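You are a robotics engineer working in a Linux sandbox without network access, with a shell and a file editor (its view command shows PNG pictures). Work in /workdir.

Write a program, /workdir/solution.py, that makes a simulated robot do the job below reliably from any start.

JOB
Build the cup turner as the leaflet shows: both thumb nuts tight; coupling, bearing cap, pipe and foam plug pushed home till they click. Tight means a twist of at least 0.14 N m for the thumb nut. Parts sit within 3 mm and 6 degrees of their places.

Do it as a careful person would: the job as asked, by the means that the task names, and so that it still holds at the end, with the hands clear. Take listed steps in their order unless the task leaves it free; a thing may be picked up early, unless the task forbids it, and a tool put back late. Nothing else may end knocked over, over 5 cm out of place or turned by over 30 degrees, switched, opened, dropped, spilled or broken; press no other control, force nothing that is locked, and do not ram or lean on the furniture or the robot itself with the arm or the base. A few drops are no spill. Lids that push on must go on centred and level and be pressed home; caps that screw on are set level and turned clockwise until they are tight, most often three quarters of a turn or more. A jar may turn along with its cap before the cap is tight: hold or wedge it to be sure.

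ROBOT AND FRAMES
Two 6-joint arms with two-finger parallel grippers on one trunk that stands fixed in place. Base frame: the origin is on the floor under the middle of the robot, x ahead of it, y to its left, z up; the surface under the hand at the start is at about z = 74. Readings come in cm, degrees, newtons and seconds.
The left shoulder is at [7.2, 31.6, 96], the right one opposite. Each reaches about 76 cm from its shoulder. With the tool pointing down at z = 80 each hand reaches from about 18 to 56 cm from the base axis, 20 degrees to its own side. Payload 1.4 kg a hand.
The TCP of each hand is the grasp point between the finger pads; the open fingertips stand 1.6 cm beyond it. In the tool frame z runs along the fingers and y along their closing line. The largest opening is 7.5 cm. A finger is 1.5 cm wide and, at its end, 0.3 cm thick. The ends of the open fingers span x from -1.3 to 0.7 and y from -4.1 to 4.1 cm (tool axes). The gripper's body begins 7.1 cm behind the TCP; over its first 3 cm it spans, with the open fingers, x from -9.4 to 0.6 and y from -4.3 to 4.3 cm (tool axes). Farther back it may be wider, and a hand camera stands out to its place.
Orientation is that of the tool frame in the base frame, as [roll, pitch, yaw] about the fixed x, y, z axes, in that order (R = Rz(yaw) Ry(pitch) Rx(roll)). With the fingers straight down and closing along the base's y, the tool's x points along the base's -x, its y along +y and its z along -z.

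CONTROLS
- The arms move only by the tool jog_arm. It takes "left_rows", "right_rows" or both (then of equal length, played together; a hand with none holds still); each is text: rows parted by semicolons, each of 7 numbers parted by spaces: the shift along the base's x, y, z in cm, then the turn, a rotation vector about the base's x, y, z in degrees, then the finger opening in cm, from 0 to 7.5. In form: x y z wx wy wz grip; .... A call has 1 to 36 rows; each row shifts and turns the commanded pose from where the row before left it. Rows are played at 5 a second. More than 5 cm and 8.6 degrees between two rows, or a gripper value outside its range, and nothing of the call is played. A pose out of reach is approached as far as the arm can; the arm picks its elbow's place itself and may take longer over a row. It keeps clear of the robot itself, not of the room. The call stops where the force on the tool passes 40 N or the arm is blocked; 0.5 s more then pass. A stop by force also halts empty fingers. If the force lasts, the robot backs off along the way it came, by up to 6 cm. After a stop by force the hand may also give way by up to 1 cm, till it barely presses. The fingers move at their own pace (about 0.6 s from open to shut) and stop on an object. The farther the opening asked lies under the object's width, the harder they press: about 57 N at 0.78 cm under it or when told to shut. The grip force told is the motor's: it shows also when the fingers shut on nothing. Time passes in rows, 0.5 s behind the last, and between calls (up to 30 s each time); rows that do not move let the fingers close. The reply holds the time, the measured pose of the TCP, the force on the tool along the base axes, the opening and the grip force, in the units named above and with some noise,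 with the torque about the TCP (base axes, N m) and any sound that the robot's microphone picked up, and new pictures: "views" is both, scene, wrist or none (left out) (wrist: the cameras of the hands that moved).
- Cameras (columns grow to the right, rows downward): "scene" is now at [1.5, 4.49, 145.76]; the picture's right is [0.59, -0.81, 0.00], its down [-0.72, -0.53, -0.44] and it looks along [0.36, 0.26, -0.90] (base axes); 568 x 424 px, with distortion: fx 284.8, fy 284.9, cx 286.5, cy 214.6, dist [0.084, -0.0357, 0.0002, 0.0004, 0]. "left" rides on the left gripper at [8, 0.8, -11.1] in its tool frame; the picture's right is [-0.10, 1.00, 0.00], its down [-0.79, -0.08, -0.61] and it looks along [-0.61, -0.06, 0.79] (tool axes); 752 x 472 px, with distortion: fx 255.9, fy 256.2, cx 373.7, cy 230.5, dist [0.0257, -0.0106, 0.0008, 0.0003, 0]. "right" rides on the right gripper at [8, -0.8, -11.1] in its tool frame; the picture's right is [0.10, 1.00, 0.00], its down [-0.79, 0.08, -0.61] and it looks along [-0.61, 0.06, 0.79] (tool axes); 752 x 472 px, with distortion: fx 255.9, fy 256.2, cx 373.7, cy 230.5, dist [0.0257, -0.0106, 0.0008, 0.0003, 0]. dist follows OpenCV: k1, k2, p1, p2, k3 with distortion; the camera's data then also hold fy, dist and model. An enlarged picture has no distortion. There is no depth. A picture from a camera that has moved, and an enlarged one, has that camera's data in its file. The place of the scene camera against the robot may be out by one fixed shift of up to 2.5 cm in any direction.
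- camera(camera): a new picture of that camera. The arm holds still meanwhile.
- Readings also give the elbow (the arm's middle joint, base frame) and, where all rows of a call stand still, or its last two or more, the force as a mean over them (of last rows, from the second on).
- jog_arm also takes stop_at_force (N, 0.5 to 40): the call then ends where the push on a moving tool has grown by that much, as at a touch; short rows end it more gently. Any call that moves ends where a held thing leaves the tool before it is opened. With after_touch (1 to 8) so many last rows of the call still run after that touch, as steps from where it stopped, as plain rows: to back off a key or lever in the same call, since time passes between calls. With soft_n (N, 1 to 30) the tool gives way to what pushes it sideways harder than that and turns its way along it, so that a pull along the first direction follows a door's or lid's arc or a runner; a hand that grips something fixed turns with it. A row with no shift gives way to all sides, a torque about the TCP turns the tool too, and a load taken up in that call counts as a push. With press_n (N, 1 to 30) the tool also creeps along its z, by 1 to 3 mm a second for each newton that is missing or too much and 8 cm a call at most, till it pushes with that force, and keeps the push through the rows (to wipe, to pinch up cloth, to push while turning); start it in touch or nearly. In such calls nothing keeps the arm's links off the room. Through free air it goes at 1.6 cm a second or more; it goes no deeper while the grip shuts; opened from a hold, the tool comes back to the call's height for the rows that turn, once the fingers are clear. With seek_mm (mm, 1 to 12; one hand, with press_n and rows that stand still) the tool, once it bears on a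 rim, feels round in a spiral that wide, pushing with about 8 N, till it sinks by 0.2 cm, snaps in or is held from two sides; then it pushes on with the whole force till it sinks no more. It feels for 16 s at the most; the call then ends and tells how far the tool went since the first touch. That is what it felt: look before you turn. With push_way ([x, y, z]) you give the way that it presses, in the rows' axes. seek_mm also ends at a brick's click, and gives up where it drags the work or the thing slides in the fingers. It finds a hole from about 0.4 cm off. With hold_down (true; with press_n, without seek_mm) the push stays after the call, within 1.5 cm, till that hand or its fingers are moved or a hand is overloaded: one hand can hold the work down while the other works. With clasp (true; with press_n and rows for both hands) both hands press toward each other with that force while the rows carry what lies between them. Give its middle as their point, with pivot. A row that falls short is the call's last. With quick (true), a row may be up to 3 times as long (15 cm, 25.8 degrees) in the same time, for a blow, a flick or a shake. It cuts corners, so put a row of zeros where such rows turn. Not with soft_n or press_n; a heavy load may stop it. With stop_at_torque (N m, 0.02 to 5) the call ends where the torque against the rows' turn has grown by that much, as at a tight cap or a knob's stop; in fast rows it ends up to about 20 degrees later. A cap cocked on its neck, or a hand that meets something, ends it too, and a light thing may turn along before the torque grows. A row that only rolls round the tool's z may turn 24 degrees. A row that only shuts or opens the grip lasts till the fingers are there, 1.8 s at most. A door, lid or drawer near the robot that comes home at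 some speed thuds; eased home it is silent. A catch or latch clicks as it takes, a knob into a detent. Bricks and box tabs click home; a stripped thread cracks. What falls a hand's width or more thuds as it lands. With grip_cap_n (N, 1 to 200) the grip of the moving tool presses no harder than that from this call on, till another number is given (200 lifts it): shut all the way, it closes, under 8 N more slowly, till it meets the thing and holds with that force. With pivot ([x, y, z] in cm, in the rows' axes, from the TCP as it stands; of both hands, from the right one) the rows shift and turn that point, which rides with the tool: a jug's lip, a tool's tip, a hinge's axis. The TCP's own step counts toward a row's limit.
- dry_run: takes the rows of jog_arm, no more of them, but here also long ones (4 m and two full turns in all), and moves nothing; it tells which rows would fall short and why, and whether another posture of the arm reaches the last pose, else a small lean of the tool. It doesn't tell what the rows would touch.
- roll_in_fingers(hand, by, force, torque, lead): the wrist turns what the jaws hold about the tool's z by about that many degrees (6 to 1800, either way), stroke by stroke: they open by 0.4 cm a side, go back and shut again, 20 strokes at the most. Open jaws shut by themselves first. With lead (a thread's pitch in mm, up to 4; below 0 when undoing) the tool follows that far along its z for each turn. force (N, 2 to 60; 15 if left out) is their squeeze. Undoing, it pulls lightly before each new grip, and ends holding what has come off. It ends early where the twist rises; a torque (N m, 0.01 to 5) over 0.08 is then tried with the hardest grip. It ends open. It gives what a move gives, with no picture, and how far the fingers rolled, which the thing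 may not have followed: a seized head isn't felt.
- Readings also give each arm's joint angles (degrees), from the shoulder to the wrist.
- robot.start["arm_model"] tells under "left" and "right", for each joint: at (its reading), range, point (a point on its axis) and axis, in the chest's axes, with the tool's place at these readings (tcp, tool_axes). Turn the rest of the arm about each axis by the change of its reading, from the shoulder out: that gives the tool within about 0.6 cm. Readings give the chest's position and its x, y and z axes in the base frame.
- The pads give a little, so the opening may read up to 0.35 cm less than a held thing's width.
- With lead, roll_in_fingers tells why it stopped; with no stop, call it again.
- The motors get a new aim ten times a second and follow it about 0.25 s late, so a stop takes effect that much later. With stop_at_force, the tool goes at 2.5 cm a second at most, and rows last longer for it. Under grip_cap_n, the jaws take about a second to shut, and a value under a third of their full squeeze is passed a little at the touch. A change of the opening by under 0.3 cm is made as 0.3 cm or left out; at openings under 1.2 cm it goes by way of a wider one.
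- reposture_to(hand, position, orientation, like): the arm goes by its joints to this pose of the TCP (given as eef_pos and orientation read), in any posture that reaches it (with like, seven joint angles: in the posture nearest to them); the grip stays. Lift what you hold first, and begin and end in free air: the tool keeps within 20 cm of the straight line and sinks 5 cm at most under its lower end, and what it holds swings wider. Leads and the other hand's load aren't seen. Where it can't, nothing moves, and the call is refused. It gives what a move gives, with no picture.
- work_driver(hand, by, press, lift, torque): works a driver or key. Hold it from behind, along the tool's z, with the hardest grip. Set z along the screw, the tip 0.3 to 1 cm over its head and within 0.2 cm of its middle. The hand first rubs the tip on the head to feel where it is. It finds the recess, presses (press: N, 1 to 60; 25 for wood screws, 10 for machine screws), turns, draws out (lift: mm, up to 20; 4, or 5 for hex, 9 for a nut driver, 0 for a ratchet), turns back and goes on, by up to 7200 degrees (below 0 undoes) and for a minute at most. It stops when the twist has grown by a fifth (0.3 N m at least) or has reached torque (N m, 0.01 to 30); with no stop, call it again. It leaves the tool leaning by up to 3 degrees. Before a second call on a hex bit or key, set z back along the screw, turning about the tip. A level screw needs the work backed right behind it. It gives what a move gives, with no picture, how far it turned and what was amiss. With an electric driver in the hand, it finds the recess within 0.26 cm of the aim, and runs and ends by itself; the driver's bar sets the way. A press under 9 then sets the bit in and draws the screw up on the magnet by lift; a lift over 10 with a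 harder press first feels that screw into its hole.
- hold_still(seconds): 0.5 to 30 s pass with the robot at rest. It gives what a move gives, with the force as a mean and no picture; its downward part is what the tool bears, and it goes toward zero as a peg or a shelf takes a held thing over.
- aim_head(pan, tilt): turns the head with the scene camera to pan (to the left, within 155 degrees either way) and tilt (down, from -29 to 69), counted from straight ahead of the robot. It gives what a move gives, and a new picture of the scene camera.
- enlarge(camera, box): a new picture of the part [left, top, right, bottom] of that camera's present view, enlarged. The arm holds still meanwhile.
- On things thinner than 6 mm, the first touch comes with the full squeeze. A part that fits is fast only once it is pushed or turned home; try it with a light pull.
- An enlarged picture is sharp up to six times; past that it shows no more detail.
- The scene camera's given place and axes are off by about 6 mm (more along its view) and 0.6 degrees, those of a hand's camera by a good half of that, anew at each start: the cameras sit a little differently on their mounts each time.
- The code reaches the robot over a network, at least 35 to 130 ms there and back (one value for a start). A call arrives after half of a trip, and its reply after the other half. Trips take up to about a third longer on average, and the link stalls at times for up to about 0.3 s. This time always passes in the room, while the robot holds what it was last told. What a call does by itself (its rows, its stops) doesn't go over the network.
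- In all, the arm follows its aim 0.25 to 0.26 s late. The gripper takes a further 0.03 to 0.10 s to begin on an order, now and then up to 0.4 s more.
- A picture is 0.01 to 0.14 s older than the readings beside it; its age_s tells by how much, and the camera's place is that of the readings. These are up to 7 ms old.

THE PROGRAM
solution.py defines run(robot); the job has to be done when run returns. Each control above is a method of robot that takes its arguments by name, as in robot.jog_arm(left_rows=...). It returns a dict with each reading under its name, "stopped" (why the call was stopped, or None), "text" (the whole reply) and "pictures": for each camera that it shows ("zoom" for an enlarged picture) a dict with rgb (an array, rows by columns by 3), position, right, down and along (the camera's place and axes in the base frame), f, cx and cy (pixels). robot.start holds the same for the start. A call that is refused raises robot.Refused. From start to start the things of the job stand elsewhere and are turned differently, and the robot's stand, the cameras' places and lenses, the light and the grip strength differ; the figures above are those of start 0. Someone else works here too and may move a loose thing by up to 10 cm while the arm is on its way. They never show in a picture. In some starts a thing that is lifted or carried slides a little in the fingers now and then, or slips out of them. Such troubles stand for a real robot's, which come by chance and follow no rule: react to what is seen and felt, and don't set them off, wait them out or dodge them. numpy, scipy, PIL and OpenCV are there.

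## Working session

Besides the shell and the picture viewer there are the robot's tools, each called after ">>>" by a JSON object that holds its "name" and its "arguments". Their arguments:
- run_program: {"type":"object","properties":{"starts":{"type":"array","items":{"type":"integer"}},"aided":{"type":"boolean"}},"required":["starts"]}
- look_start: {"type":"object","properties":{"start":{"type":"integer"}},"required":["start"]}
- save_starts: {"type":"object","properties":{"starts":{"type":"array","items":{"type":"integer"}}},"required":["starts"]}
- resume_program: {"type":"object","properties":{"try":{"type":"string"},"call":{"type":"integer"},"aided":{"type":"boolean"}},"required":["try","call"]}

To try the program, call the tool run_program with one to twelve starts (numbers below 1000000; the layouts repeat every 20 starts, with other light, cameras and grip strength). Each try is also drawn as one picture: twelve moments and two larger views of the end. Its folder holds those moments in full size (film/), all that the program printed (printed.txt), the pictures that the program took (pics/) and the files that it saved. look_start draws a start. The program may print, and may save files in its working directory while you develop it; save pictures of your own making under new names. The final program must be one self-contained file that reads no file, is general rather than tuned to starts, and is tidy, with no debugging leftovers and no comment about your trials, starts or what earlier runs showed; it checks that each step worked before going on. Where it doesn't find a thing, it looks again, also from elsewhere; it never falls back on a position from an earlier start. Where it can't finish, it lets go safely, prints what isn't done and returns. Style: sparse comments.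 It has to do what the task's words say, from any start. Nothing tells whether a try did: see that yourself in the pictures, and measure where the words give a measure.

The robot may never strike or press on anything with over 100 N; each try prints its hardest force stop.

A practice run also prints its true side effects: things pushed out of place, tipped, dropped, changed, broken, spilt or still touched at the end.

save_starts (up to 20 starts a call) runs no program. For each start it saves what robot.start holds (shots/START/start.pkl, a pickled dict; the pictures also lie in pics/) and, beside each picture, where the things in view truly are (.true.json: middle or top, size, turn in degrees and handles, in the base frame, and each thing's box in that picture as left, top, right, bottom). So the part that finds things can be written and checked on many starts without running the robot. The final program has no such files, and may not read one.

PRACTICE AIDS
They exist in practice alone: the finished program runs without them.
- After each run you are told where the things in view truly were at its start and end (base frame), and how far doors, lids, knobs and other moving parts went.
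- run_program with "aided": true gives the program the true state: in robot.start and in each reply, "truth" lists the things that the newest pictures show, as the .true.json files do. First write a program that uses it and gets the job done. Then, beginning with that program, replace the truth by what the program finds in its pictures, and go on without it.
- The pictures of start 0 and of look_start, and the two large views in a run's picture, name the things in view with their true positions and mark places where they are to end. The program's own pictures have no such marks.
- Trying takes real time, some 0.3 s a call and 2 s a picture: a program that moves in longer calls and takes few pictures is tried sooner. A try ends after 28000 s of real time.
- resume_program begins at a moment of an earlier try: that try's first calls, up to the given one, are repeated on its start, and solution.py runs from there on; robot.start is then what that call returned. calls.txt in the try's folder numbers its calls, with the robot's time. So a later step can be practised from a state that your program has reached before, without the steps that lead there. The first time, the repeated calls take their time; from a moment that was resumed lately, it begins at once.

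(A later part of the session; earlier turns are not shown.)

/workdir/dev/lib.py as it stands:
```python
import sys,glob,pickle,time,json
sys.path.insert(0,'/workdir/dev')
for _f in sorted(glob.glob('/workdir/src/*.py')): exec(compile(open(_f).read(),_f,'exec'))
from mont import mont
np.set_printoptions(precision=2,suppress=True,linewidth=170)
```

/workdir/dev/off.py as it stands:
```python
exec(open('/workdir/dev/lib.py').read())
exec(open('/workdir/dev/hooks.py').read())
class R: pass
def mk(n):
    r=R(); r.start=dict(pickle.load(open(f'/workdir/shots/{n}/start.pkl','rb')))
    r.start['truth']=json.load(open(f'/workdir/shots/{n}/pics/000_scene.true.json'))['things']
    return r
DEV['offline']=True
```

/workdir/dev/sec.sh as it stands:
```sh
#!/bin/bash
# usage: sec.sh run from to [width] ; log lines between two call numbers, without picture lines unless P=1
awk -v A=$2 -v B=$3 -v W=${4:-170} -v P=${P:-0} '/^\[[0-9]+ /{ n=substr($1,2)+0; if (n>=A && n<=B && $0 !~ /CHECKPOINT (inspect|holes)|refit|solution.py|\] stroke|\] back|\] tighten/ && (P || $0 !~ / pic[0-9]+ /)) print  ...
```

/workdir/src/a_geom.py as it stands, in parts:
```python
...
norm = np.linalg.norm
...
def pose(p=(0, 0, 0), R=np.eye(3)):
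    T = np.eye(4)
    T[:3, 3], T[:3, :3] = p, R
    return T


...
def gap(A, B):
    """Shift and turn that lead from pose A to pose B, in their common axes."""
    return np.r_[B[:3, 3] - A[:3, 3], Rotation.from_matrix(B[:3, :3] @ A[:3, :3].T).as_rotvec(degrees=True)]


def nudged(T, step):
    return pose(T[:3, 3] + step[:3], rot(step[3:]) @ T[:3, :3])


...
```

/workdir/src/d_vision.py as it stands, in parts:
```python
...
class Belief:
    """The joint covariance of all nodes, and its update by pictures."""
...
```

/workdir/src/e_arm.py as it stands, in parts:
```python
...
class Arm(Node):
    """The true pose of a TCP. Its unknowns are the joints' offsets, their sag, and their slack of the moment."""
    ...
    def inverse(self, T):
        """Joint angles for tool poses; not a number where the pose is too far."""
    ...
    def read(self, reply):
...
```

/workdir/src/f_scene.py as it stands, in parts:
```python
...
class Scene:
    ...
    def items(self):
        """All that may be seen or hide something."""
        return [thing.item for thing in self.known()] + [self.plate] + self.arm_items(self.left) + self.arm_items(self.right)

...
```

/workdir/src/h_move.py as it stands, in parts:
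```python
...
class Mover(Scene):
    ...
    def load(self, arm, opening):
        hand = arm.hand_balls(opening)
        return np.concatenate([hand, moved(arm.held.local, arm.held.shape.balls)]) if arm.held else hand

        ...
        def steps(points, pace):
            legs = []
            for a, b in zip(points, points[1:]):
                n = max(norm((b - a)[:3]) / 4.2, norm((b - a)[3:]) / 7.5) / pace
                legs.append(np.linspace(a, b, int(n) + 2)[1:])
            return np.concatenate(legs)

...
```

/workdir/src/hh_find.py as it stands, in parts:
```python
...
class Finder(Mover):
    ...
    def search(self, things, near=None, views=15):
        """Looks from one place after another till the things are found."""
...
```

View /tmp/m.png

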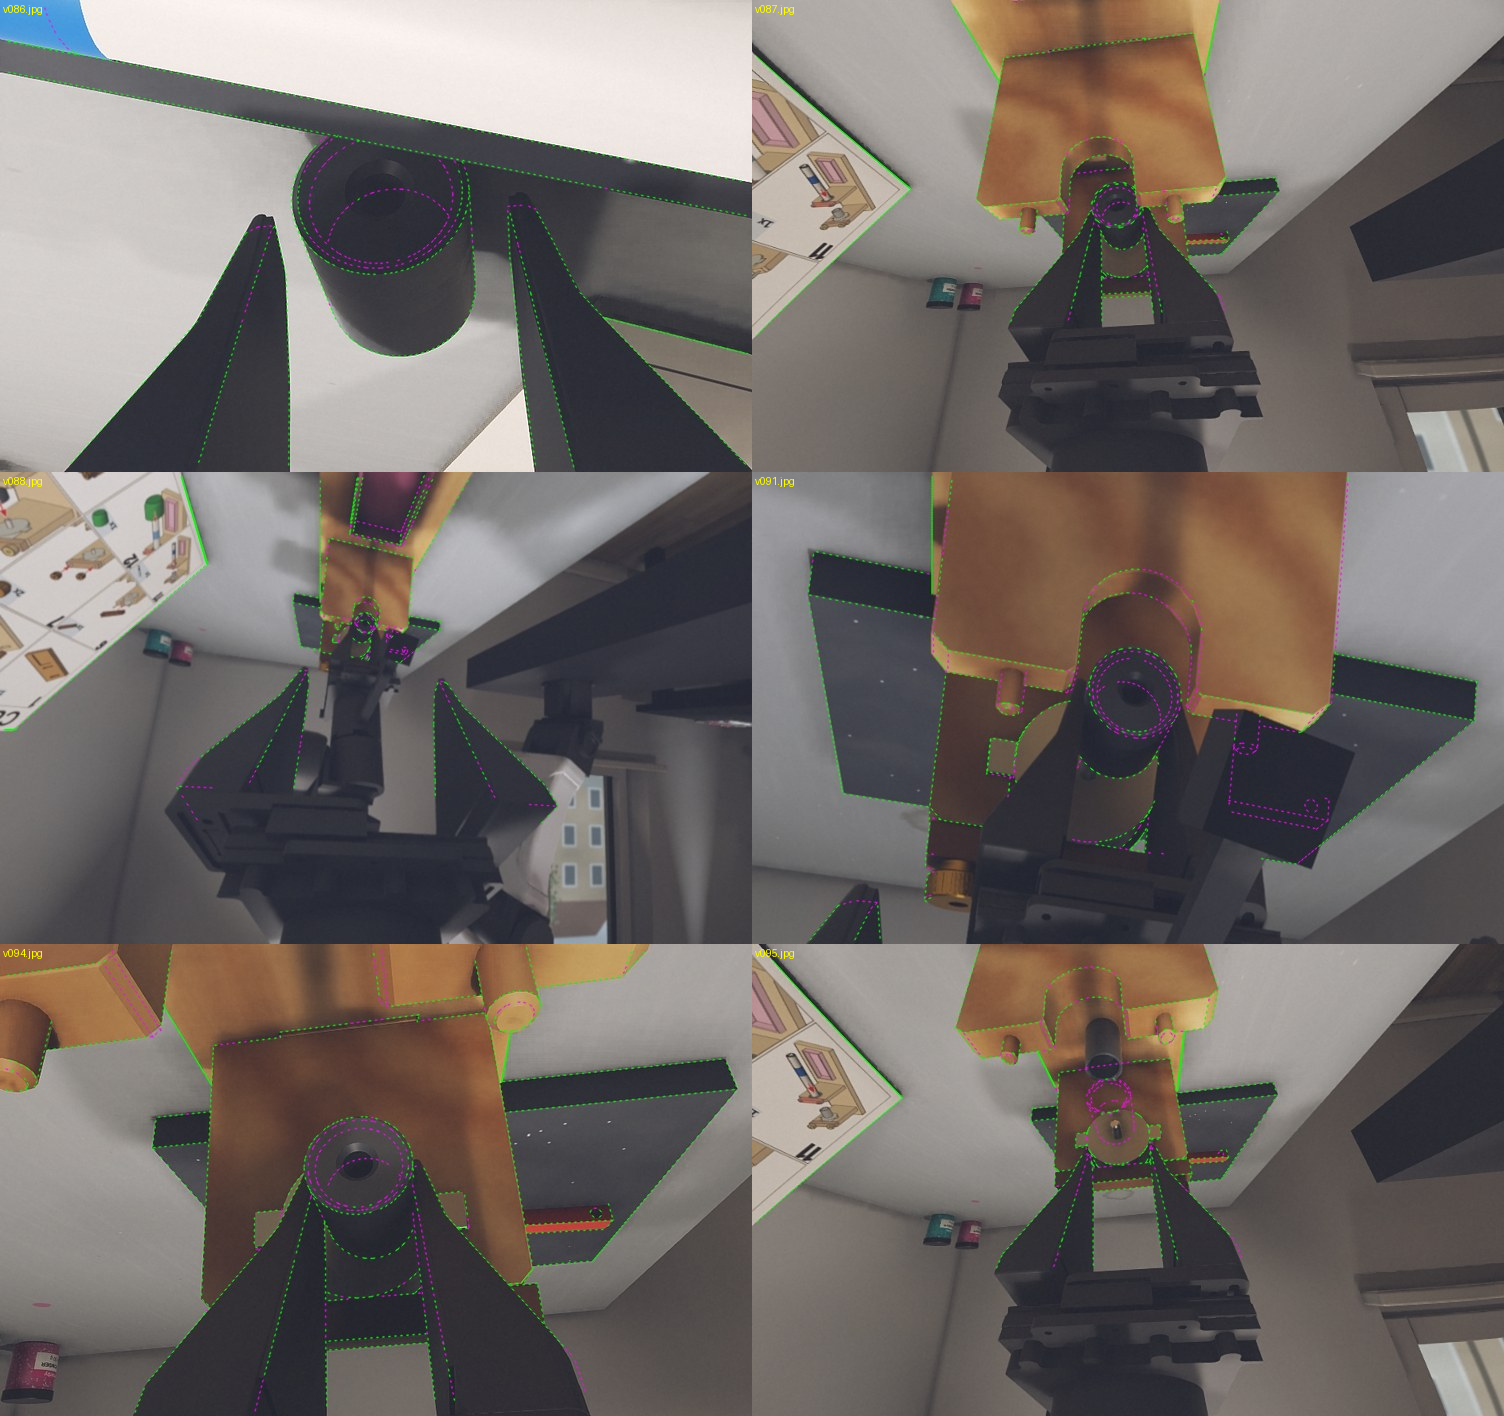

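```bash
cd /workdir; sed -n '/^def grips/,/^def upright/p' src/c_parts.py; sed -n '/^def make_motor/,/^def make_shapes/p' src/c_parts.py; cat src/i_plan.py
```

```text
def grips(point, closing, width, depths=(0.5,), cost=0.0):
    """Tool poses all round a closing line; depths tell how far beyond the TCP that line lies."""
    start = pose(point, between(Y, closing))
    return [Grip(start @ T @ flip @ pose((0, 0, -depth)), width, cost + 0.6 * k)
            for T in about(1, np.arange(0, 360, 15)) for flip in HALF_TURN for k, depth in enumerate(depths)]


def rest(up, height):
    return pose((0, 0, height), between(up, Z))


class Shape:
    """twins: turns that change nothing. rests: the ways it can lie. top: the height at which others may lie on it."""

    def __init__(self, mesh, blocks, rests, holds=(), twins=(SAME,), colour='grey', painted=None, top=0):
        self.mesh, self.blocks, self.rests, self.colour, self.top = mesh, blocks, rests, colour, top
        self.grips, self.twins = list(holds), np.array(twins)
        self.balls = balls(mesh.surface(max(1.0, mesh.radius / 4)), 0.0)
        self.painted = mesh.corners if painted is None else painted
        self.blob = np.sqrt(np.prod(np.sort(np.ptp(self.painted, axis=0))[1:])) / 2
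        self.level = apply(rests[0], self.painted.mean(0))[2] + 1.5 * (not top)
        self.sunk = apply(rests[0], mesh.corners)[:, 2].min() < -1
        self.stands = [T for T in rests if abs(apply(T, mesh.corners)[:, 2].min()) < 0.2]
        self.lies = self.distinct([yaw @ T for T in rests for yaw in about(2, np.arange(0, 360, 10))], 8)

    def apart(self, A, B):
        """The least angle between the poses A and B, of which there may be many."""
        traces = np.einsum('...ij,kij->...k', np.asarray(B)[..., :3, :3], (A @ self.twins)[:, :3, :3])
        return np.arccos(min((traces.max() - 1) / 2, 1)) / RAD

    def slant(self, T):
        """How far a pose leans from the nearest way to lie."""
        return angle((T @ self.twins)[:, None, 2, :3], np.array(self.rests)[:, 2, :3]).min()

    def distinct(self, poses, degrees):
        kept = poses[:1]
        for T in poses[1:]:
            if self.apart(T, [U for U in kept if abs(U[2, 3] - T[2, 3]) < 0.3] or [T @ turn(99 * (X + Y + Z))]) > degrees:
                kept.append(T)
        return kept

    def leans(self):
        """Ways to lie aslant, as on the edge of a board."""
        slants = [turn(a * axis) for axis in (X, Y) for a in (-18, 18, -40, 40)[:2 + 2 * (self.mesh.radius < 2)]]
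        poses = [yaw @ slant @ T for T in self.rests[:3] for slant in slants for yaw in about(2, np.arange(0, 360, 15))]
        return [pose((0, 0, -apply(pose(R=T[:3, :3]), self.mesh.corners)[:, 2].min()), T[:3, :3])
                for T in self.distinct([pose(R=T[:3, :3]) for T in poses], 12)]


def upright(thickness, top, radius, mouth, stud, stud_top):
def make_motor():
    body = [(0, -1.2), (2.7, -1.2), (2.7, -1.03), (2.46, -1.03), (2.46, 1.16), (0, 1.16)]
    shaft = [(0, 1), (0.35, 1), (0.35, 2.7), (0.25, 2.8), (0, 2.8)]
    ears = [((0.99, 1.16), ys, (-0.58, 0.58)) for ys in ((2.42, 3.3), (-3.3, -2.42))]
    mesh = Mesh(lathe(body, LEVEL), lathe(shaft, LEVEL, 20), *[box(*ear) for ear in ears])
    blocks = [rod(2.46, -1.2, 1.16, LEVEL), rod(2.7, -1.2, -1.03, LEVEL), rod(0.35, 1, 2.8, LEVEL)]
    holds = grips((-0.02, 0, 1.5), X, 2.36, (0.6, 0.9)) + grips((-0.2, 0, 0), Z, 5.4, (0.8,), 3)
    rests = [pose((0, 0, 3.2)), rest(X, 1.2)] + [pose((0, 0, 2.55), rot(6 * Y) @ rot(roll * X)) for roll in (0, -45, 45)]
    return Shape(mesh, blocks + [block(*ear) for ear in ears], rests, holds, about(0, [0, 180]))


def make_nut():
    profile = [(0, -0.65), (0.75, -0.65), (0.75, -0.2), (1.12, -0.2), (1.12, 0.59), (1.06, 0.65), (0, 0.65)]
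    mesh = Mesh(lathe(profile), rings=[(0.65 * Z, Z, 0.34), (-0.65 * Z, -Z, 0.43)])
    holds = grips((0, 0, 0.22), Y, 2.2, (0.85, 1.1, 1.28)) + grips((0, 0, 0), Z, 1.3, (1.0,), 2)[:2]
    return Shape(mesh, [rod(1.1, -0.2, 0.65), rod(0.75, -0.65, 0)], [rest(Z, 0.65), rest(-Z, 0.65), rest(X, 1.1)],
                 holds, about(2, np.arange(0, 360, 15)), 'gold')


def make_coupling():
    profile = [(0, -0.6), (0.37, -0.6), (0.37, -1.65), (0.52, -1.8), (1.25, -1.8), (1.35, -1.7), (1.35, 1.8),
               (1.25, 1.8), (1.1, 1.65), (1.1, 0), (0, 0)]
    return Shape(Mesh(lathe(profile, LEVEL)), [rod(1.35, -1.8, 1.8, LEVEL)],
                 [rest(Z, 1.35), rest(X, 1.8), rest(-X, 1.8)], grips((0.3, 0, 0), Y, 2.7, (0.8, 1.05)), ANY_ROLL)


def make_bush():
    half = [(1.14, -0.76), (1.29, -0.91), (1.8, -0.91), (1.8, -0.66), (1.45, -0.66)]
    profile = half + [(r, -z) for r, z in half[::-1]] + half[:1]
    holds = grips((0, 0, 0.9), X, 1.82) + grips((0, 0, 0), Y, 3.6, (0.9,), 3)
    return Shape(Mesh(lathe(profile, LEVEL)), [rod(1.8, -0.91, 0.91, LEVEL)], [rest(Z, 1.8), rest(X, 0.91)], holds,
                 [a @ b for a in ANY_ROLL for b in HALF_TURN])


def make_pipe():
    profile = [(0.8, -10), (0.97, -10), (1.07, -9.9), (1.07, 9.9), (0.97, 10), (0.8, 10), (0.8, -10)]
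    band = [(1.02, 2.7), (1.075, 2.7), (1.075, 5.7), (1.02, 5.7)]
    holds = grips((1, 0, 0), Y, 2.14, (0.7, 1.0)) + grips((4, 0, 0), Y, 2.14, (0.7, 1.0), 1.5)
    return Shape(Mesh(lathe(profile, LEVEL, 28), lathe(band, LEVEL, 28)), [rod(1.07, -10, 10, LEVEL)],
                 [rest(Z, 1.07)], holds, ANY_ROLL, 'blue', Mesh(lathe(band, LEVEL, 12)).corners)


def make_foam():
    profile = [(0, 1.2), (1.09, 1.2), (1.09, -2.6), (1.29, -2.8), (2.7, -2.8), (2.9, -2.6), (2.9, 1.6), (2.4, 2.8),
               (0, 2.8)]
    holds = [Grip(pose((0, 0, 2.9), rot(90 * Z) @ rot(180 * Y)) @ flip, 5.6, 0) for flip in HALF_TURN]
    return Shape(Mesh(lathe(profile, LEVEL)), [rod(2.9, -2.8, 2.8, LEVEL)], [rest(Z, 2.9), rest(X, 2.8), rest(-X, 2.8)],
                 holds, ANY_ROLL, 'green')


def make_tray():
    size = (-5.5, 5.5), (-2.8, 2.8), (-0.9, 0.9)
    holds = grips((0, 0, 0.2), Y, 5.6, (0.9, 1.2)) + grips((3, 0, 0.2), Y, 5.6, (0.9, 1.2), 1.5)
    holds += grips((0, 1.8, 0), Z, 1.8, cost=4) + grips((5.35, 0, 0.45), X, 0.3, (0.95,), 4)
    holds += grips((0, 2.65, 0.45), Y, 0.3, (0.95,), 2.5) + grips((2.5, 2.65, 0.45), Y, 0.3, (0.95,), 3.5)
    holds += grips((-2.5, 2.65, 0.45), Y, 0.3, (0.95,), 3.5)
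    blocks = [block(*size[:2], (-0.9, -0.55))]
    for s in (-1, 1):
        blocks += [block((s * 5.2, s * 5.5), *size[1:]), block(size[0], (s * 2.5, s * 2.8), size[2])]
    return Shape(Mesh(plate(*size, [((-5.2, 5.2), (-2.5, 2.5), 1.45)])), blocks,
                 [rest(Z, 0.9), rest(-Z, 0.9), rest(Y, 2.8)], holds, HALF_TURN, 'pink')


def make_board():
    size = (-12, 12), (-14, 14), (0, 1.8)
    return Shape(Mesh(box(*size)), [block(*size)], [SAME], twins=HALF_TURN, colour='dark', top=1.8)


def make_leaflet():
    lean = turn(-29 * X)
    sheet = Mesh([apply(lean, face) for face in box((-21, 21), (0, 0.05), (1.1, 30.8))])
    shape = Shape(sheet, carried([block((-22, 22), (-0.5, 12), (0, 31.5))], lean), [SAME], colour='print')
    shape.lies = list(about(2, np.arange(-130, -49, 5)))
    return shape


# Where the holders of the two parts boards keep a part, and the room that their rails take up
KITS = [{'pipe upright': (-1, 6, 1.8), 'motor upright': (-8, 6, 1.8), 'motor': (6.33, 6, 5)},
        {'pipe': (0, 9.5, 2.87), 'foam plug': (-6.7, 1.5, 4.7), 'coupling': (1.5, 1.5, 3.15), 'bush': (8.5, 1.5, 3.6)}]
HOLDERS = {name: kit for kit in KITS for name in kit}
RAILS = {'motor': [block((5.5, 7.2), (4.1, 7.9), (1.8, 3))], 'foam plug': [block((-9, -4.4), (-0.6, 3.6), (1.8, 2.25))],
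         'pipe': [block((x - 1, x + 1), (7.3, 11.7), (1.8, 2.25)) for x in (-7, 7)],
         'coupling': [block((0.3, 2.7), (-1.2, 4.2), (1.8, 2.25))], 'bush': [block((7.3, 9.7), (-1.5, 4.5), (1.8, 2.25))]}


def make_shapes():


# ---------------------------------------------------------------- choosing grips

class Station:
    """Where an arm may grip a thing that stands at one of the places, and that comes or leaves by the shift way."""

    def __init__(self, arm, grips, places, way, room, margins, push=None, spare=0.05):
        self.arm, self.grips, self.places, self.room = arm, grips, places, room
        self.way, self.margins, self.spare = way, margins, spare
        self.poses = self.places @ np.array([grip.T for grip in self.grips]).reshape(-1, 1, 4, 4)
        self.rough = np.full(self.poses.shape[:2], np.inf)
        down = self.poses[..., 2, 2] < 0.3
        poses = self.poses[down]
        ease = np.min([arm.ease(P) for P in (poses, shifted(poses, way), poses @ BACK_OFF)], 0)
        cost = (angle(poses[:, :3, 2], -Z) / 35) ** 2 + 14 / np.maximum(ease, 1)
        if push is not None:
            cost += np.abs(arm.give(arm.readings_for(poses), poses[:, :3, 3], push)).max(1) / 4
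        self.rough[down] = np.where(ease > 3.5, cost, np.inf)

    def check(self, g, t):
        """The added cost of a tight place, and the opening that fits there."""
        arm, P = self.arm, self.poses[g, t]
        poses = np.array([P, P @ pose((0, 0, -1.5)), P @ BACK_OFF, shifted(P, self.way / 2), shifted(P, self.way)])
        if self.room.clearance(moved(P, arm.hand_balls(self.grips[g].width)), 1.5) < self.spare:
            return np.inf, None
        for k, margin in enumerate(self.margins):
            opening = min(self.grips[g].width + 2 * margin, WIDEST)
            hand, least = arm.hand_balls(opening), np.inf
            for T in poses:
                least = min(least, self.room.clearance(moved(T, hand), 1.5))
                if least < 0.1:
                    break
            else:
                least = min(least, self.room.clearance(arm.link_balls(arm.inverse(P)), 2.5) - 1,
                            *(TRUNK.clearance(moved(T, hand)) for T in arm.forward(arm.readings_for(poses[::2]))))
            if least >= 0.1:
                return 0.45 / (least + 0.1) + 0.8 * k, opening
        return np.inf, None

    def serve(self, g):
        """The best place for one grip, and the grip with its cost and opening there."""
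        place, grip = None, self.grips[g]._replace(cost=np.inf)
        for t in np.argsort(self.rough[g])[:12]:
            cost = self.grips[g].cost + self.rough[g, t]
            if cost + 0.3 >= grip.cost:
                break
            extra, opening = self.check(g, t)
            if cost + extra < grip.cost:
                place, grip = t, grip._replace(cost=cost + extra, opening=opening)
        return place, grip

    def offers(self):
        return [(place, grip) for place, grip in map(self.serve, range(len(self.grips))) if place is not None]

    def cheapest(self):
        """The number of the cheapest grip with its place and its data there, if any grip serves."""
        found = None, None, Grip(None, None, np.inf)
        bounds = [grip.cost + rough.min(initial=np.inf) + 0.3 for grip, rough in zip(self.grips, self.rough)]
        for g in np.argsort(bounds):
            if bounds[g] >= found[2].cost:
                break
            found = min(found, (g, *self.serve(g)), key=lambda entry: entry[2].cost)
        return found


Meeting = namedtuple('Meeting', 'cost given taken T')
SPINS = np.array([pose(R=R) for R in Rotation.random(3000, random_state=0).as_matrix()])
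VENUES = np.array(list(itertools.product((32, 39, 46), (-10, 0, 10, 20), (13, 18, 24))))


def hand_gap(giver, given, taker, taken):
    """The least distance between two hands while one takes a thing over from the other."""
    held, hand, least = giver.outline(given.width + 0.8), taker.hand_balls(taken.opening), np.inf
    for back, away in ((0, 0), (1.5, 0), (4.5, 0), (0, 1.5), (0, 4.5)):
        least = min(least, held.clearance(moved(pose(away * Z) @ inv(given.T) @ taken.T @ pose(-back * Z), hand), 1))
        if least < 0.15:
            break
    return least


def venue(hands, level):
    """The cost and pose of a thing at which two hands, each given as arm, grip and room, can hold it together."""
    cost = sum((angle(SPINS[:, :3, :3] @ grip.T[:3, 2], (0.3, 0.65 * arm.sign, -0.7)) / 45) ** 2 for arm, grip, _ in hands)
    spins = np.argsort(cost)[:200]
    poses = shifted(np.repeat(SPINS[spins, None], len(VENUES), 1), VENUES + level * Z).reshape(-1, 4, 4)
    cost = (cost[spins, None] + VENUES[:, 2] / 6 + np.abs(VENUES[:, 0] - 40) / 10).ravel()
    for arm, grip, _ in hands:
        ease = np.minimum(arm.ease(poses @ grip.T), arm.ease(poses @ grip.T @ BACK_OFF))
        cost += np.where(ease > 6, 14 / np.maximum(ease, 1), np.inf)
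    for k in np.argsort(cost)[:min(np.isfinite(cost).sum(), 60)]:
        gaps = []
        for (arm, grip, room), (other, opposite, _) in (hands, hands[::-1]):
            T, links = poses[k] @ grip.T @ pose(-2 * Z), Solids(other.link_blocks(other.inverse(poses[k] @ opposite.T)))
            rows = np.concatenate([moved(T, arm.hand_balls(grip.width + 1)), arm.link_balls(arm.inverse(T))])
            gaps += [room.clearance(rows), links.clearance(rows), TRUNK.clearance(moved(T, arm.body_balls))]
        if min(gaps) > 2.5:
            return cost[k], poses[k]
    return np.inf, None


def meeting(twins, giver, picks, taker, takes, rooms, level):
    """The cheapest way to pass a thing from a hand with one of the picks to a hand with one of the takes."""
    takes = [grip._replace(T=twin @ grip.T, opening=min(grip.width + 1.3, WIDEST)) for grip in takes for twin in twins]
    best, tried = Meeting(np.inf, None, None, None), 0
    if not picks or not takes:
        return best
    spreads = angle(np.array([grip.T[:3, 2] for grip in picks])[:, None], np.array([grip.T[:3, 2] for grip in takes]))
    costs = np.add.outer([grip.cost for grip in picks], [grip.cost for grip in takes]) + ((spreads - 105) / 60) ** 2
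    costs[spreads < 55] = np.inf
    for i, j in zip(*np.unravel_index(np.argsort(costs, axis=None)[:6000], costs.shape)):
        if costs[i, j] + 5 >= best.cost or tried > 40:
            break
        least = hand_gap(giver, picks[i], taker, takes[j])
        if least >= 0.15 and costs[i, j] + 0.6 / least + 4.4 < best.cost:
            tried += 1
            cost, T = venue([(giver, picks[i], rooms[giver]), (taker, takes[j], rooms[taker])], level)
            best = min(best, Meeting(costs[i, j] + 0.6 / least + cost, picks[i], takes[j], T), key=lambda m: m.cost)
    return best
```

```bash
cd /workdir; dev/sec.sh 058_start64 690 800 175 | head -75
```

```text
[696 1636s] try 0 [0. 0. 0.] 8.84
[697 1640s] fed 7.01 [-0.7 -3.2 -0.7] [ 7.01 -0.01 0.24]
[698 1645s] fed 2.13 [-1.1 -3.6 -1.4] [2.13 0.07 0.18]
[704 1658s] try 0 [0. 0. 0.] 2.07
[705 1662s] fed -0.20 [ 0.5 -1.1 0.1] [-0.2 -0.14 0.14]
[705 1662s] touch left 6.17 [ 0.66 -0.67 -0.35] [ 0.26 -0.24 0.94]
[707 1667s] again False (motor bar n1 n2)
[710 1674s] press 0 -0.06 [ 0.02 -0. 0. ] [ 1.1 2.2 -0.9] ([ 0.2 -1.5 -0.5] [-0.04 -0.01 -0.05 -0.39 0.11 0.19])
[712 1678s] press 2 0.11 [ 0.01 -0. 0.01] [-1.4 -6.3 -2.6] ([-0.8 0.6 -0.6] [-0.09 -0.24 -0.12 -0.44 0.52 -0.35])
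[714 1681s] press 4 0.35 [ 0.07 -0. 0.04] [1.7 0.9 1.2] ([-0.2 2.2 -0.3] [-0.09 -0.39 -0.14 -0.41 0.61 -0.53])
[716 1684s] press 6 0.43 [ 0.02 -0. 0.13] [ 0.2 -5.9 -1.6] ([0.1 2.2 0.2] [-0.14 -0.39 -0.22 -0.55 0.96 -0.77])
[717 1686s] jog_arm stopped in row 5 (right hand): the arm was blocked
[717 1686s] press 3.20 -0.35 [ 0.12 0. -0.19] [-1.4 0. -0.1] ([-0.2 -0.7 -1.3] [-0.11 -0.21 -0.19 -0.59 0.85 -0.27])
[721 1694s] jog_arm stopped in row 5 (right hand): the arm was blocked
[721 1694s] press 2.08 -0.13 [ 0.24 0. -0.27] [ 1.4 0.4 -0.2] ([-0.1 0. 0.2] [-0.14 -0.35 -0.33 -0.2 1.06 -0.79])
[724 1698s] press 4.08 0.24 [ 0.17 0. -0.19] [ 0.9 -2.2 0.1] ([-0.1 0.5 0.8] [-0.15 -0.45 -0.16 -0.14 0.5 -0.85])
[725 1700s] press 4.08 0.32 [ 0.15 0. -0.17] [-0.3 -7.3 0. ] ([ 0.4 2.1 -1.1] [-0.16 -0.39 -0.28 -0.47 0.75 -0.58])
[727 1704s] jog_arm stopped in row 5 (right hand): the arm was blocked
[727 1704s] press 2.43 0.03 [ 0.22 0. -0.27] [-0.8 -0.2 0.9] ([-0.6 0.5 0.4] [-0.06 -0.31 -0.24 -0.29 0.47 -0.34])
[731 1710s] press 4.43 0.33 [ 0.21 -0. -0.12] [2.5 1.5 1.5] ([-0.1 3. -0.6] [-0.12 -0.41 -0.27 -0.67 0.87 -0.54])
[733 1713s] press 6.43 0.41 [ 0.17 -0. -0.07] [ 1.6 -6. -1. ] ([-0.2 3.8 -1.2] [-0.12 -0.44 -0.13 -0.91 1.03 -0.58])
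[735 1717s] jog_arm stopped in row 5 (right hand): the arm was blocked
[735 1717s] pressed 3.37 0.41 stopped in row 5 (right hand): the arm was blocked False
[736 1719s] TROUBLE the pipe does not go on
[738 1724s] ways pipe target (0 1) ((7.28 right False))
[741 1730s] hold [-0.01 0. -0.03 -0.01 -1.54 -0.2 ] -0.03
[747 1744s] try 0 [0. 0. 0.] 8.94
[748 1748s] fed 6.91 [ 0. -1.9 -0.9] [ 6.91 -0.03 0.12]
[749 1753s] fed 2.05 [ 2.2 3.1 -1.2] [2.05 0.01 0.18]
[752 1757s] try 0 [0. 0. 0.] 2.03
[753 1761s] fed 0.15 [-0.8 -4.4 -1.8] [ 0.14 -0.1 0.13]
[753 1761s] touch left 7.87 [ 0.6 -0.64 -0.48] [ 0.36 -0.32 0.88]
[758 1772s] press 0 0.02 [ 0.06 0. -0.19] [1.9 4. 1.6] ([-0.1 2.4 -1.3] [ 0.01 -0.2 -0.18 -0.32 0.17 -0.14])
[760 1776s] press 2 0.13 [ 0.1 0. -0.15] [0.9 1.9 0.7] ([-0.3 -0.9 -0.1] [-0.03 -0.32 -0.1 -0.39 0.09 -0.44])
[762 1779s] press 4 0.26 [ 0.03 -0. 0.01] [ 2.2 1.6 -0.6] ([0.3 2.8 0.2] [-0.06 -0.37 -0.12 -0.29 0.13 -0.44])
[764 1783s] jog_arm stopped in row 5 (right hand): the arm was blocked
[764 1783s] press 2.40 -0.24 [ 0.12 0. -0.19] [-0.9 0. 1.7] ([-0.1 -1.6 0.3] [-0.04 -0.2 -0.23 -0.17 0.14 0.14])
[767 1788s] press 4.40 0.24 [ 0.09 0. -0.19] [ 0.3 -6.2 0.9] ([-0.1 3. -0.3] [-0.13 -0.39 -0.12 -1.22 0.63 -0.27])
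[768 1789s] press 4.40 0.25 [ 0.04 0. -0.1 ] [-0.2 -6.7 -0.5] ([ 0.8 4.8 -3. ] [-0.11 -0.4 -0.13 -1.23 0.77 -0.34])
[770 1792s] press 6.40 0.43 [ 0.1 -0. -0.1] [ 0. -7.3 1.1] ([ 0.7 5.7 -0.6] [-0.1 -0.37 -0.11 -0.79 0.27 -0.41])
[772 1796s] jog_arm stopped in row 5 (right hand): the arm was blocked
[772 1796s] press 3.36 -0.15 [ 0.14 0. -0.2 ] [ 0.5 0. -0.1] ([ 0.9 -0.6 -0.9] [ 0.05 -0.11 -0.19 -0.57 0.18 0.13])
[776 1803s] press 5.36 0.30 [ 0.2 -0. -0.16] [ 0.8 -2.6 1.2] ([ 0.5 3.1 -0.7] [-0.16 -0.41 -0.1 -1.21 0.72 -0.35])
[777 1804s] press 5.36 0.33 [ 0.14 -0. 0. ] [ 0.9 -3.3 -0.7] ([ 0.3 4. -0.2] [-0.14 -0.41 -0.02 -0.89 0.45 -0.36])
[778 1806s] jog_arm stopped in row 5 (right hand): the arm was blocked
[778 1806s] press 2.94 -0.00 [ 0.24 -0. -0.25] [-0.1 -0.9 -0.1] ([-0.1 -0.3 0.2] [-0.05 -0.15 -0.1 -0.53 -0. -0.1 ])
[782 1813s] press 4.94 0.29 [ 0.17 -0. -0.12] [ 1.5 -3.4 0.1] ([-0.2 2.3 1.1] [-0.13 -0.38 -0.03 -1.08 0.59 -0.39])
[784 1816s] press 6.94 0.40 [ 0.14 -0. -0.1 ] [-0.1 -7.9 -0.1] ([ 0.6 5.1 -1. ] [-0.12 -0.39 -0.02 -0.91 0.57 -0.32])
[785 1818s] jog_arm stopped in row 5 (right hand): the arm was blocked
[785 1818s] pressed 3.58 0.40 stopped in row 5 (right hand): the arm was blocked False
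[786 1820s] TROUBLE the pipe does not go on
[788 1825s] ways pipe target (0 1) ((7.72 right False))
[791 1831s] hold [-0. -0. -0.01 -0.13 -0.53 -0.02] -0.03
[797 1845s] try 0 [0. 0. 0.] 8.91
[798 1849s] fed 7.11 [-0.6 -0.6 -0.3] [ 7.11 -0.04 0.29]
[799 1854s] fed 2.10 [ 0. -2.4 -2. ] [2.1 0.06 0.15]
```

```bash
cd /workdir; cat dev/blk6.py; ls runs/058_start64 | grep -v "^v\|^ck_"; sed -n 705,740p runs/058_start64/calls.txt | cut -c1-260 | head -20
```

```text
exec(open('/workdir/dev/off.py').read())
rows_=[]
for run in sys.argv[1:]:
    L = pickle.load(open(f'/workdir/runs/{run}/log.pkl', 'rb')); st = pickle.load(open(f'/workdir/runs/{run}/start.pkl', 'rb'))
    P = lambda rep, side: pose(rep[side + '_eef_pos'], Rotation.from_euler('xyz', rep[side + '_orientation'], degrees=True).as_matrix())
    cmd = {a: P(st, a) for a in ('left', 'right')}; last = st
    for i, (name, k, rep) in enumerate(L):
        if name != 'jog_arm': continue
        for a in cmd:
            rows = k.get(a + '_rows')
            if not rows: continue
            for row in rows.split(';'): cmd[a] = nudged(cmd[a], np.array(row.split()[:6], float))
            blocked = bool(rep['stopped'] and 'blocked' in rep['stopped'] and a in rep['stopped'])
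            lead = gap(P(last, a), cmd[a]); mv = gap(P(last, a), P(rep, a)); end = gap(P(rep, a), cmd[a])
            if norm(end[:3]) > 1.5 and (blocked or not rep['stopped']):
                rows_.append((blocked, run[-2:], i + 1, a[0], len(rows.split(';')), norm(end[:3]), norm(end[3:]), norm(mv[:3]), np.array(last[a + '_ft_force']), np.array(rep[a + '_ft_force']), unit(end[:3]), last[a + '_gripper_width']))
            if rep['stopped']: cmd[a] = P(rep, a)
        last = rep
print(len(rows_), sum(r[0] for r in rows_))
for r in rows_:
    if r[3] == 'r' and 1.5 < r[-1] < 2.3 and r[1] in ('54', '57', '45', '40'):
        print('B' if r[0] else ' ', *r[1:5], f'err {r[5]:.1f} {r[6]:.0f} mv {r[7]:.2f}', 'F0', r[8], f'{r[8] @ r[10]:.1f}', 'F1', r[9], f'{r[9] @ r[10]:.1f}')
calls.txt
film
film.png
log.pkl
log.txt
pics
printed.txt
solution.py
spy01.pkl
spy02.pkl
spy03.pkl
spy04.pkl
spy05.pkl
spy06.pkl
spy07.pkl
spy08.pkl
spy09.pkl
spy10.pkl
spy11.pkl
spy12.pkl
spy13.pkl
spy14.pkl
start.pkl
705 1661.5 s jog_arm
706 1666.7 s jog_arm
707 1666.8 s camera
708 1671.3 s jog_arm
709 1672.9 s jog_arm
710 1674.5 s jog_arm
711 1676.2 s jog_arm
712 1677.8 s jog_arm
713 1679.5 s jog_arm
714 1681.1 s jog_arm
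715 1682.7 s jog_arm
716 1684.3 s jog_arm
717 1686.4 s jog_arm
718 1688.0 s jog_arm
719 1689.9 s jog_arm
720 1691.5 s jog_arm
721 1693.6 s jog_arm
722 1695.2 s jog_arm
723 1696.8 s jog_arm
724 1698.4 s jog_arm
```

```bash
cd /workdir; export OMP_NUM_THREADS=1 OPENBLAS_NUM_THREADS=1; cat > dev/blk7.py <<'EOF'
exec(open('/workdir/dev/off.py').read())
run, a0, a1 = sys.argv[1], int(sys.argv[2]), int(sys.argv[3])
L = pickle.load(open(f'/workdir/runs/{run}/log.pkl', 'rb')); st = pickle.load(open(f'/workdir/runs/{run}/start.pkl', 'rb'))
r = R(); r.start = st; arm = Arm(r, 'right', Belief())
P = lambda rep, side: pose(rep[side + '_eef_pos'], Rotation.from_euler('xyz', rep[side + '_orientation'], degrees=True).as_matrix())
cmd = {a: P(st, a) for a in ('left', 'right')}; last = st
for i, (name, k, rep) in enumerate(L):
    if name != 'jog_arm': continue
    for a in cmd:
        rows = k.get(a + '_rows')
        if not rows: continue
        c0 = cmd[a]; steps = []
        for row in rows.split(';'): v = np.array(row.split()[:6], float); cmd[a] = nudged(cmd[a], v); steps.append(round(norm(v[:3]), 1))
        mv = gap(P(last, a), P(rep, a)); end = gap(P(rep, a), cmd[a])
        if a == 'right' and a0 <= i + 1 <= a1:
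            print('B' if rep['stopped'] else ' ', i + 1, f"dt {rep['t'] - last['t']:.1f} step {norm(gap(c0, cmd[a])[:3]):.1f} lag0 {norm(gap(P(last, a), cmd[a])[:3]):.1f} {norm(gap(P(last, a), cmd[a])[3:]):.1f}deg lag {norm(end[:3]):.1f} mv {norm(mv[:3]):.2f}", 'rows', [float(x) for x in steps[:6]], 'dq', (arm.inverse(cmd[a]) - arm.inverse(P(last, a))).round(1), 'F', rep[a + '_ft_force'])
        if rep['stopped']: cmd[a] = P(rep, a)
    last = rep
EOF
python dev/blk7.py 058_start64 709 735; python dev/blk7.py 058_start64 960 1010 | tail -32
```

```text
  709 dt 1.6 step 0.8 lag0 1.5 2.5deg lag 1.6 mv 0.05 rows [2.3, 3.2, 2.5, 1.8, 0.7] dq [ 0.3 -0.7 -0.2 -1.5 -0.7 -0.1] F [-0.3, -1.6, -1.5]
  710 dt 1.6 step 0.8 lag0 0.8 0.9deg lag 0.7 mv 0.05 rows [2.3, 3.2, 2.5, 1.8, 0.7] dq [ 0.1 -0.5 -0.2 -0.2 -0.2 -0.1] F [1.1, 2.2, -0.9]
  711 dt 1.7 step 0.8 lag0 1.4 2.8deg lag 1.3 mv 0.14 rows [1.7, 3.2, 2.5, 1.8, 0.7] dq [ 0.2 -0.9  0.5 -2.2 -1.  -0.2] F [1.6, 0.0, -1.4]
  712 dt 1.6 step 0.8 lag0 2.1 4.2deg lag 2.1 mv 0.08 rows [1.7, 3.2, 2.5, 1.8, 0.7] dq [ 0.4 -1.2  0.8 -3.4 -1.5  0. ] F [-1.4, -6.3, -2.6]
  713 dt 1.7 step 0.9 lag0 2.9 5.7deg lag 2.8 mv 0.16 rows [1.7, 3.2, 2.5, 1.8, 0.7] dq [ 0.6 -1.1  0.  -4.1 -2.1 -0. ] F [-0.5, -3.7, -2.3]
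  714 dt 1.6 step 0.9 lag0 3.6 7.1deg lag 3.6 mv 0.10 rows [1.7, 3.3, 2.5, 1.8, 0.7] dq [ 0.8 -1.1 -0.4 -4.8 -2.6  0.1] F [1.7, 0.9, 1.2]
  715 dt 1.6 step 0.9 lag0 4.5 8.6deg lag 4.4 mv 0.06 rows [1.7, 3.3, 2.6, 1.8, 0.7] dq [ 1.  -1.  -0.8 -5.8 -3.2  0. ] F [0.9, -2.8, 0.3]
  716 dt 1.6 step 0.9 lag0 5.3 10.5deg lag 5.2 mv 0.08 rows [1.8, 3.3, 2.6, 1.8, 0.7] dq [ 1.3 -1.1 -0.8 -7.4 -3.8  0. ] F [0.2, -5.9, -1.6]
B 717 dt 2.1 step 0.8 lag0 6.1 12.0deg lag 6.9 mv 0.82 rows [1.7, 3.3, 2.6, 1.8, 0.7] dq [ 1.4 -1.  -1.3 -8.3 -4.6 -0. ] F [-1.4, 0.0, -0.1]
  718 dt 1.6 step 1.1 lag0 1.1 2.7deg lag 0.8 mv 0.50 rows [1.7, 3.2, 2.5, 1.8, 0.7] dq [ 0.2 -0.8  1.2 -2.8 -1.2 -0.1] F [-0.3, -3.3, 0.4]
  719 dt 1.9 step 1.1 lag0 1.8 3.7deg lag 1.7 mv 0.13 rows [1.7, 3.2, 2.5, 1.8, 0.7] dq [ 0.5 -1.3  1.  -2.9 -1.5 -0.2] F [2.6, 3.6, 1.9]
  720 dt 1.6 step 1.1 lag0 2.8 5.7deg lag 2.9 mv 0.08 rows [1.7, 3.2, 2.5, 1.8, 0.7] dq [ 0.6 -1.4  0.6 -4.  -2.7  0. ] F [-0.7, -4.7, -0.9]
B 721 dt 2.1 step 1.1 lag0 4.0 8.1deg lag 4.3 mv 0.38 rows [1.7, 3.3, 2.5, 1.8, 0.7] dq [ 0.9 -1.9  1.2 -6.2 -3.4  0.1] F [1.4, 0.4, -0.2]
  722 dt 1.6 step 1.2 lag0 1.2 2.3deg lag 1.0 mv 0.17 rows [1.7, 3.2, 2.5, 1.8, 0.7] dq [ 0.3 -0.2 -0.3 -1.4 -1.1  0.1] F [-1.0, -4.4, -1.1]
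  723 dt 1.6 step 1.2 lag0 2.2 4.1deg lag 2.1 mv 0.13 rows [1.8, 3.2, 2.5, 1.8, 0.7] dq [ 0.6 -0.4 -0.9 -2.  -1.8  0.1] F [0.3, -3.1, 0.7]
  724 dt 1.6 step 1.2 lag0 3.3 6.2deg lag 3.2 mv 0.09 rows [1.8, 3.2, 2.5, 1.8, 0.7] dq [ 0.8 -0.7 -0.9 -3.5 -2.7  0.2] F [0.9, -2.2, 0.1]
  725 dt 1.6 step 0.4 lag0 3.5 6.0deg lag 3.4 mv 0.09 rows [1.9, 3.3, 2.5, 1.8, 0.7] dq [ 1.   0.4 -3.  -2.4 -2.3  0.3] F [-0.3, -7.3, 0.0]
  726 dt 1.7 step 0.8 lag0 4.2 8.0deg lag 4.2 mv 0.06 rows [1.7, 3.3, 2.6, 1.8, 0.7] dq [ 1.3 -0.4 -1.4 -5.3 -2.7 -0.2] F [-2.7, -8.9, 1.7]
B 727 dt 2.1 step 0.8 lag0 5.1 9.4deg lag 5.4 mv 0.34 rows [1.7, 3.3, 2.6, 1.8, 0.7] dq [ 1.5 -0.4 -1.9 -6.  -3.3 -0.1] F [-0.8, -0.2, 0.9]
  728 dt 1.6 step 0.9 lag0 0.9 1.9deg lag 0.9 mv 0.10 rows [1.7, 3.2, 2.5, 1.8, 0.7] dq [ 0.2 -0.3  0.  -1.4 -0.8 -0. ] F [-1.2, -3.3, 0.9]
  729 dt 1.6 step 1.0 lag0 1.8 3.6deg lag 1.7 mv 0.12 rows [1.7, 3.2, 2.5, 1.8, 0.7] dq [ 0.5 -0.5 -0.  -2.5 -1.3  0.1] F [1.1, -0.1, 0.8]
  730 dt 1.6 step 1.0 lag0 2.7 5.3deg lag 2.6 mv 0.06 rows [1.7, 3.2, 2.5, 1.8, 0.7] dq [ 0.8 -0.8  0.1 -3.9 -1.9  0. ] F [0.0, -3.3, -0.8]
  731 dt 1.6 step 1.0 lag0 3.6 7.0deg lag 3.5 mv 0.12 rows [1.7, 3.3, 2.5, 1.8, 0.7] dq [ 1.  -1.  -0.1 -5.1 -2.6 -0.1] F [2.5, 1.5, 1.5]
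  732 dt 1.6 step 0.9 lag0 4.4 8.3deg lag 4.4 mv 0.04 rows [1.8, 3.3, 2.6, 1.8, 0.7] dq [ 1.3 -0.5 -1.5 -5.3 -3.1  0.1] F [-0.6, -6.6, 0.8]
  733 dt 1.6 step 0.9 lag0 5.3 10.0deg lag 5.3 mv 0.09 rows [1.8, 3.3, 2.6, 1.8, 0.7] dq [ 1.6 -0.4 -1.9 -6.5 -3.5  0.2] F [1.6, -6.0, -1.0]
  734 dt 1.6 step 0.8 lag0 6.1 11.7deg lag 6.1 mv 0.05 rows [1.7, 3.3, 2.6, 1.9, 0.7] dq [ 1.8 -0.5 -1.8 -8.1 -3.9  0. ] F [-0.7, -10.7, -0.8]
B 735 dt 2.2 step 0.8 lag0 6.9 13.4deg lag 7.4 mv 0.51 rows [1.7, 3.4, 2.6, 1.9, 0.7] dq [ 2.  -0.8 -1.5 -9.6 -4.4  0. ] F [-0.7, -0.4, -0.1]
  960 dt 4.0 step 3.9 lag0 3.5 3.5deg lag 1.6 mv 2.46 rows [1.5, 3.1, 3.1, 3.1, 3.1, 3.1] dq [  1.3   5.6 -12.7   4.   -0.2   0.7] F [1.5, 3.3, -0.5]
  964 dt 1.6 step 0.8 lag0 0.9 0.9deg lag 1.0 mv 0.11 rows [2.3, 3.2, 2.5, 1.8, 0.7] dq [ 0.3 -0.2 -1.1  0.8  0.8  0. ] F [-2.1, -6.3, -0.8]
  965 dt 1.6 step 0.8 lag0 0.5 1.0deg lag 0.4 mv 0.07 rows [2.3, 3.2, 2.5, 1.8, 0.7] dq [ 0.  -0.  -0.9  1.5  0.9  0.1] F [1.7, 3.3, 1.3]
  966 dt 1.6 step 0.7 lag0 0.8 1.3deg lag 0.8 mv 0.07 rows [1.7, 3.2, 2.5, 1.8, 0.7] dq [ 0.3 -1.   1.  -1.2  0.2 -0.1] F [0.9, 0.3, 0.1]
  967 dt 1.6 step 0.7 lag0 1.4 2.5deg lag 1.4 mv 0.11 rows [1.7, 3.2, 2.5, 1.8, 0.7] dq [ 0.4 -1.3  1.1 -2.3 -0.2 -0.1] F [2.7, 4.3, 1.0]
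  968 dt 1.6 step 0.9 lag0 2.2 3.8deg lag 2.1 mv 0.04 rows [1.7, 3.2, 2.5, 1.8, 0.7] dq [ 0.7 -0.9 -0.2 -2.5 -0.6 -0. ] F [0.4, -3.9, -1.8]
  969 dt 1.6 step 0.9 lag0 3.0 5.4deg lag 2.9 mv 0.06 rows [1.7, 3.3, 2.5, 1.8, 0.7] dq [ 0.9 -0.8 -0.7 -3.7 -0.9  0.1] F [0.7, -3.3, -0.4]
  970 dt 1.7 step 0.8 lag0 3.8 7.0deg lag 3.7 mv 0.07 rows [1.7, 3.3, 2.6, 1.8, 0.7] dq [ 1.1 -1.1 -0.3 -5.1 -1.6  0.1] F [1.7, 2.2, 0.4]
  971 dt 1.6 step 0.8 lag0 4.5 8.3deg lag 4.5 mv 0.01 rows [1.7, 3.3, 2.6, 1.8, 0.7] dq [ 1.3 -0.7 -1.6 -5.4 -2.1  0.1] F [-1.1, -6.8, -1.1]
  972 dt 1.6 step 0.8 lag0 5.3 10.1deg lag 5.3 mv 0.10 rows [1.7, 3.3, 2.6, 1.9, 0.7] dq [ 1.5 -0.9 -1.5 -6.9 -2.8  0. ] F [0.4, -8.4, -1.1]
  973 dt 1.6 step 0.8 lag0 6.1 11.6deg lag 6.0 mv 0.07 rows [1.7, 3.4, 2.6, 1.9, 0.7] dq [ 1.7 -1.3 -1.1 -8.2 -3.4  0.1] F [-0.1, -8.7, 0.4]
  974 dt 1.6 step 0.9 lag0 6.9 13.0deg lag 6.8 mv 0.05 rows [1.8, 3.4, 2.6, 1.9, 0.8] dq [ 1.9 -1.  -1.9 -8.9 -3.8  0. ] F [-1.2, -11.8, 0.4]
  975 dt 1.7 step 0.9 lag0 7.7 14.9deg lag 7.6 mv 0.12 rows [1.8, 3.4, 2.7, 1.9, 0.8] dq [  2.2  -1.5  -1.1 -11.   -4.4   0.2] F [-0.8, -11.8, 0.3]
B 976 dt 2.1 step 0.9 lag0 8.5 16.5deg lag 9.2 mv 0.80 rows [1.8, 3.4, 2.7, 1.9, 0.8] dq [  2.4  -1.6  -1.  -12.3  -4.9   0.1] F [0.2, -0.2, -0.8]
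  978 dt 1.5 step 0.1 lag0 0.0 0.0deg lag 0.1 mv 0.14 rows [1.7, 3.0, 1.9, 0.7] dq [ 0. -0.  0. -0. -0. -0.] F [-0.5, -4.6, -0.5]
  979 dt 1.0 step 0.0 lag0 0.1 0.4deg lag 0.4 mv 0.36 rows [0.0] dq [ 0.1  0.1 -0.3  0.6  0.1  0.1] F [-0.4, -1.4, -0.6]
  980 dt 1.8 step 4.9 lag0 5.0 1.0deg lag 1.1 mv 3.94 rows [1.5, 0.8, 0.7, 0.7, 0.7, 0.7] dq [  1.4 -12.3  14.7  -3.    1.1   1.3] F [2.3, 6.5, 0.6]
  982 dt 10.4 step 82.5 lag0 83.4 139.4deg lag 0.7 mv 82.84 rows [2.9, 3.8, 3.8, 3.8, 3.7, 3.7] dq [-124.3  -62.5   44.5   33.2  -11.    24.2] F [1.3, -2.1, 1.9]
  983 dt 3.0 step 17.1 lag0 17.2 41.2deg lag 0.7 mv 17.31 rows [2.0, 1.9, 1.9, 1.8, 1.8, 1.7] dq [-35.8 -14.7  11.7  10.1  -3.4   6.5] F [-0.2, -1.5, 2.1]
  1010 dt 8.2 step 69.9 lag0 69.4 127.4deg lag 1.3 mv 69.99 rows [2.0, 1.8, 1.8, 1.8, 2.9, 2.6] dq [ 121.2   81.1    0.1 -130.1  -54.6   74.8] F [1.5, -0.4, 0.4]
```

```bash
cd /workdir; export OMP_NUM_THREADS=1 OPENBLAS_NUM_THREADS=1; cat > dev/blk8.py <<'EOF'
import pickle, glob, re, collections
C = collections.Counter(); ex = {}
for f in sorted(glob.glob('/workdir/runs/*/log.pkl')):
    try: L = pickle.load(open(f, 'rb'))
    except Exception: continue
    for i, e in enumerate(L):
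        if len(e) != 3: continue
        name, k, rep = e
        if name == 'jog_arm' and rep.get('stopped') and 'blocked' in rep['stopped']:
            n = len((k.get('left_rows') or k.get('right_rows')).split(';'))
            key = (n, int(re.search(r'row (\d+)', rep['stopped']).group(1)), tuple(o for o in k if 'rows' not in o and o != 'views'))
            C[key] += 1; ex.setdefault(key, (f.split('/')[-2], i + 1))
for k, v in sorted(C.items()): print(k, v, ex[k])
EOF
python dev/blk8.py; grep -c blocked runs/05[78]_*/log.txt
```

```text
(1, 1, ()) 1 ('044_start29', 15)
(3, 1, ()) 1 ('042_start22', 605)
(3, 3, ()) 1 ('044_start29', 60)
(4, 4, ()) 1 ('027_start0', 48)
(5, 1, ()) 6 ('042_start22', 788)
(5, 2, ()) 1 ('042_start22', 537)
(5, 3, ()) 16 ('041_start16', 479)
(5, 5, ()) 88 ('041_start16', 383)
(6, 6, ()) 5 ('057_start45', 712)
(7, 4, ()) 1 ('042_start22', 790)
(7, 5, ()) 1 ('042_start22', 717)
(7, 6, ()) 1 ('042_start22', 789)
(7, 7, ()) 4 ('041_start16', 384)
(8, 5, ()) 1 ('042_start22', 556)
(8, 6, ()) 13 ('042_start20', 404)
(8, 8, ()) 13 ('042_start22', 555)
(9, 6, ()) 63 ('042_start20', 381)
(9, 7, ()) 31 ('042_start20', 379)
(9, 9, ()) 4 ('041_start16', 513)
(10, 9, ()) 1 ('042_start28', 418)
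(12, 3, ()) 1 ('044_start29', 76)
(17, 16, ()) 1 ('013_start0', 45)
(36, 6, ()) 1 ('058_start72', 388)
runs/057_start40/log.txt:1
runs/057_start42/log.txt:0
runs/057_start45/log.txt:3
runs/057_start48/log.txt:0
runs/057_start51/log.txt:0
runs/057_start53/log.txt:2
runs/057_start54/log.txt:30
runs/057_start55/log.txt:0
runs/057_start56/log.txt:0
runs/057_start57/log.txt:0
runs/057_start59/log.txt:0
runs/057_start66/log.txt:0
runs/058_start61/log.txt:0
runs/058_start62/log.txt:0
runs/058_start63/log.txt:0
runs/058_start64/log.txt:27
runs/058_start67/log.txt:5
runs/058_start69/log.txt:0
runs/058_start70/log.txt:8
runs/058_start71/log.txt:0
runs/058_start72/log.txt:3
runs/058_start73/log.txt:2
runs/058_start78/log.txt:3
runs/058_start79/log.txt:0
```

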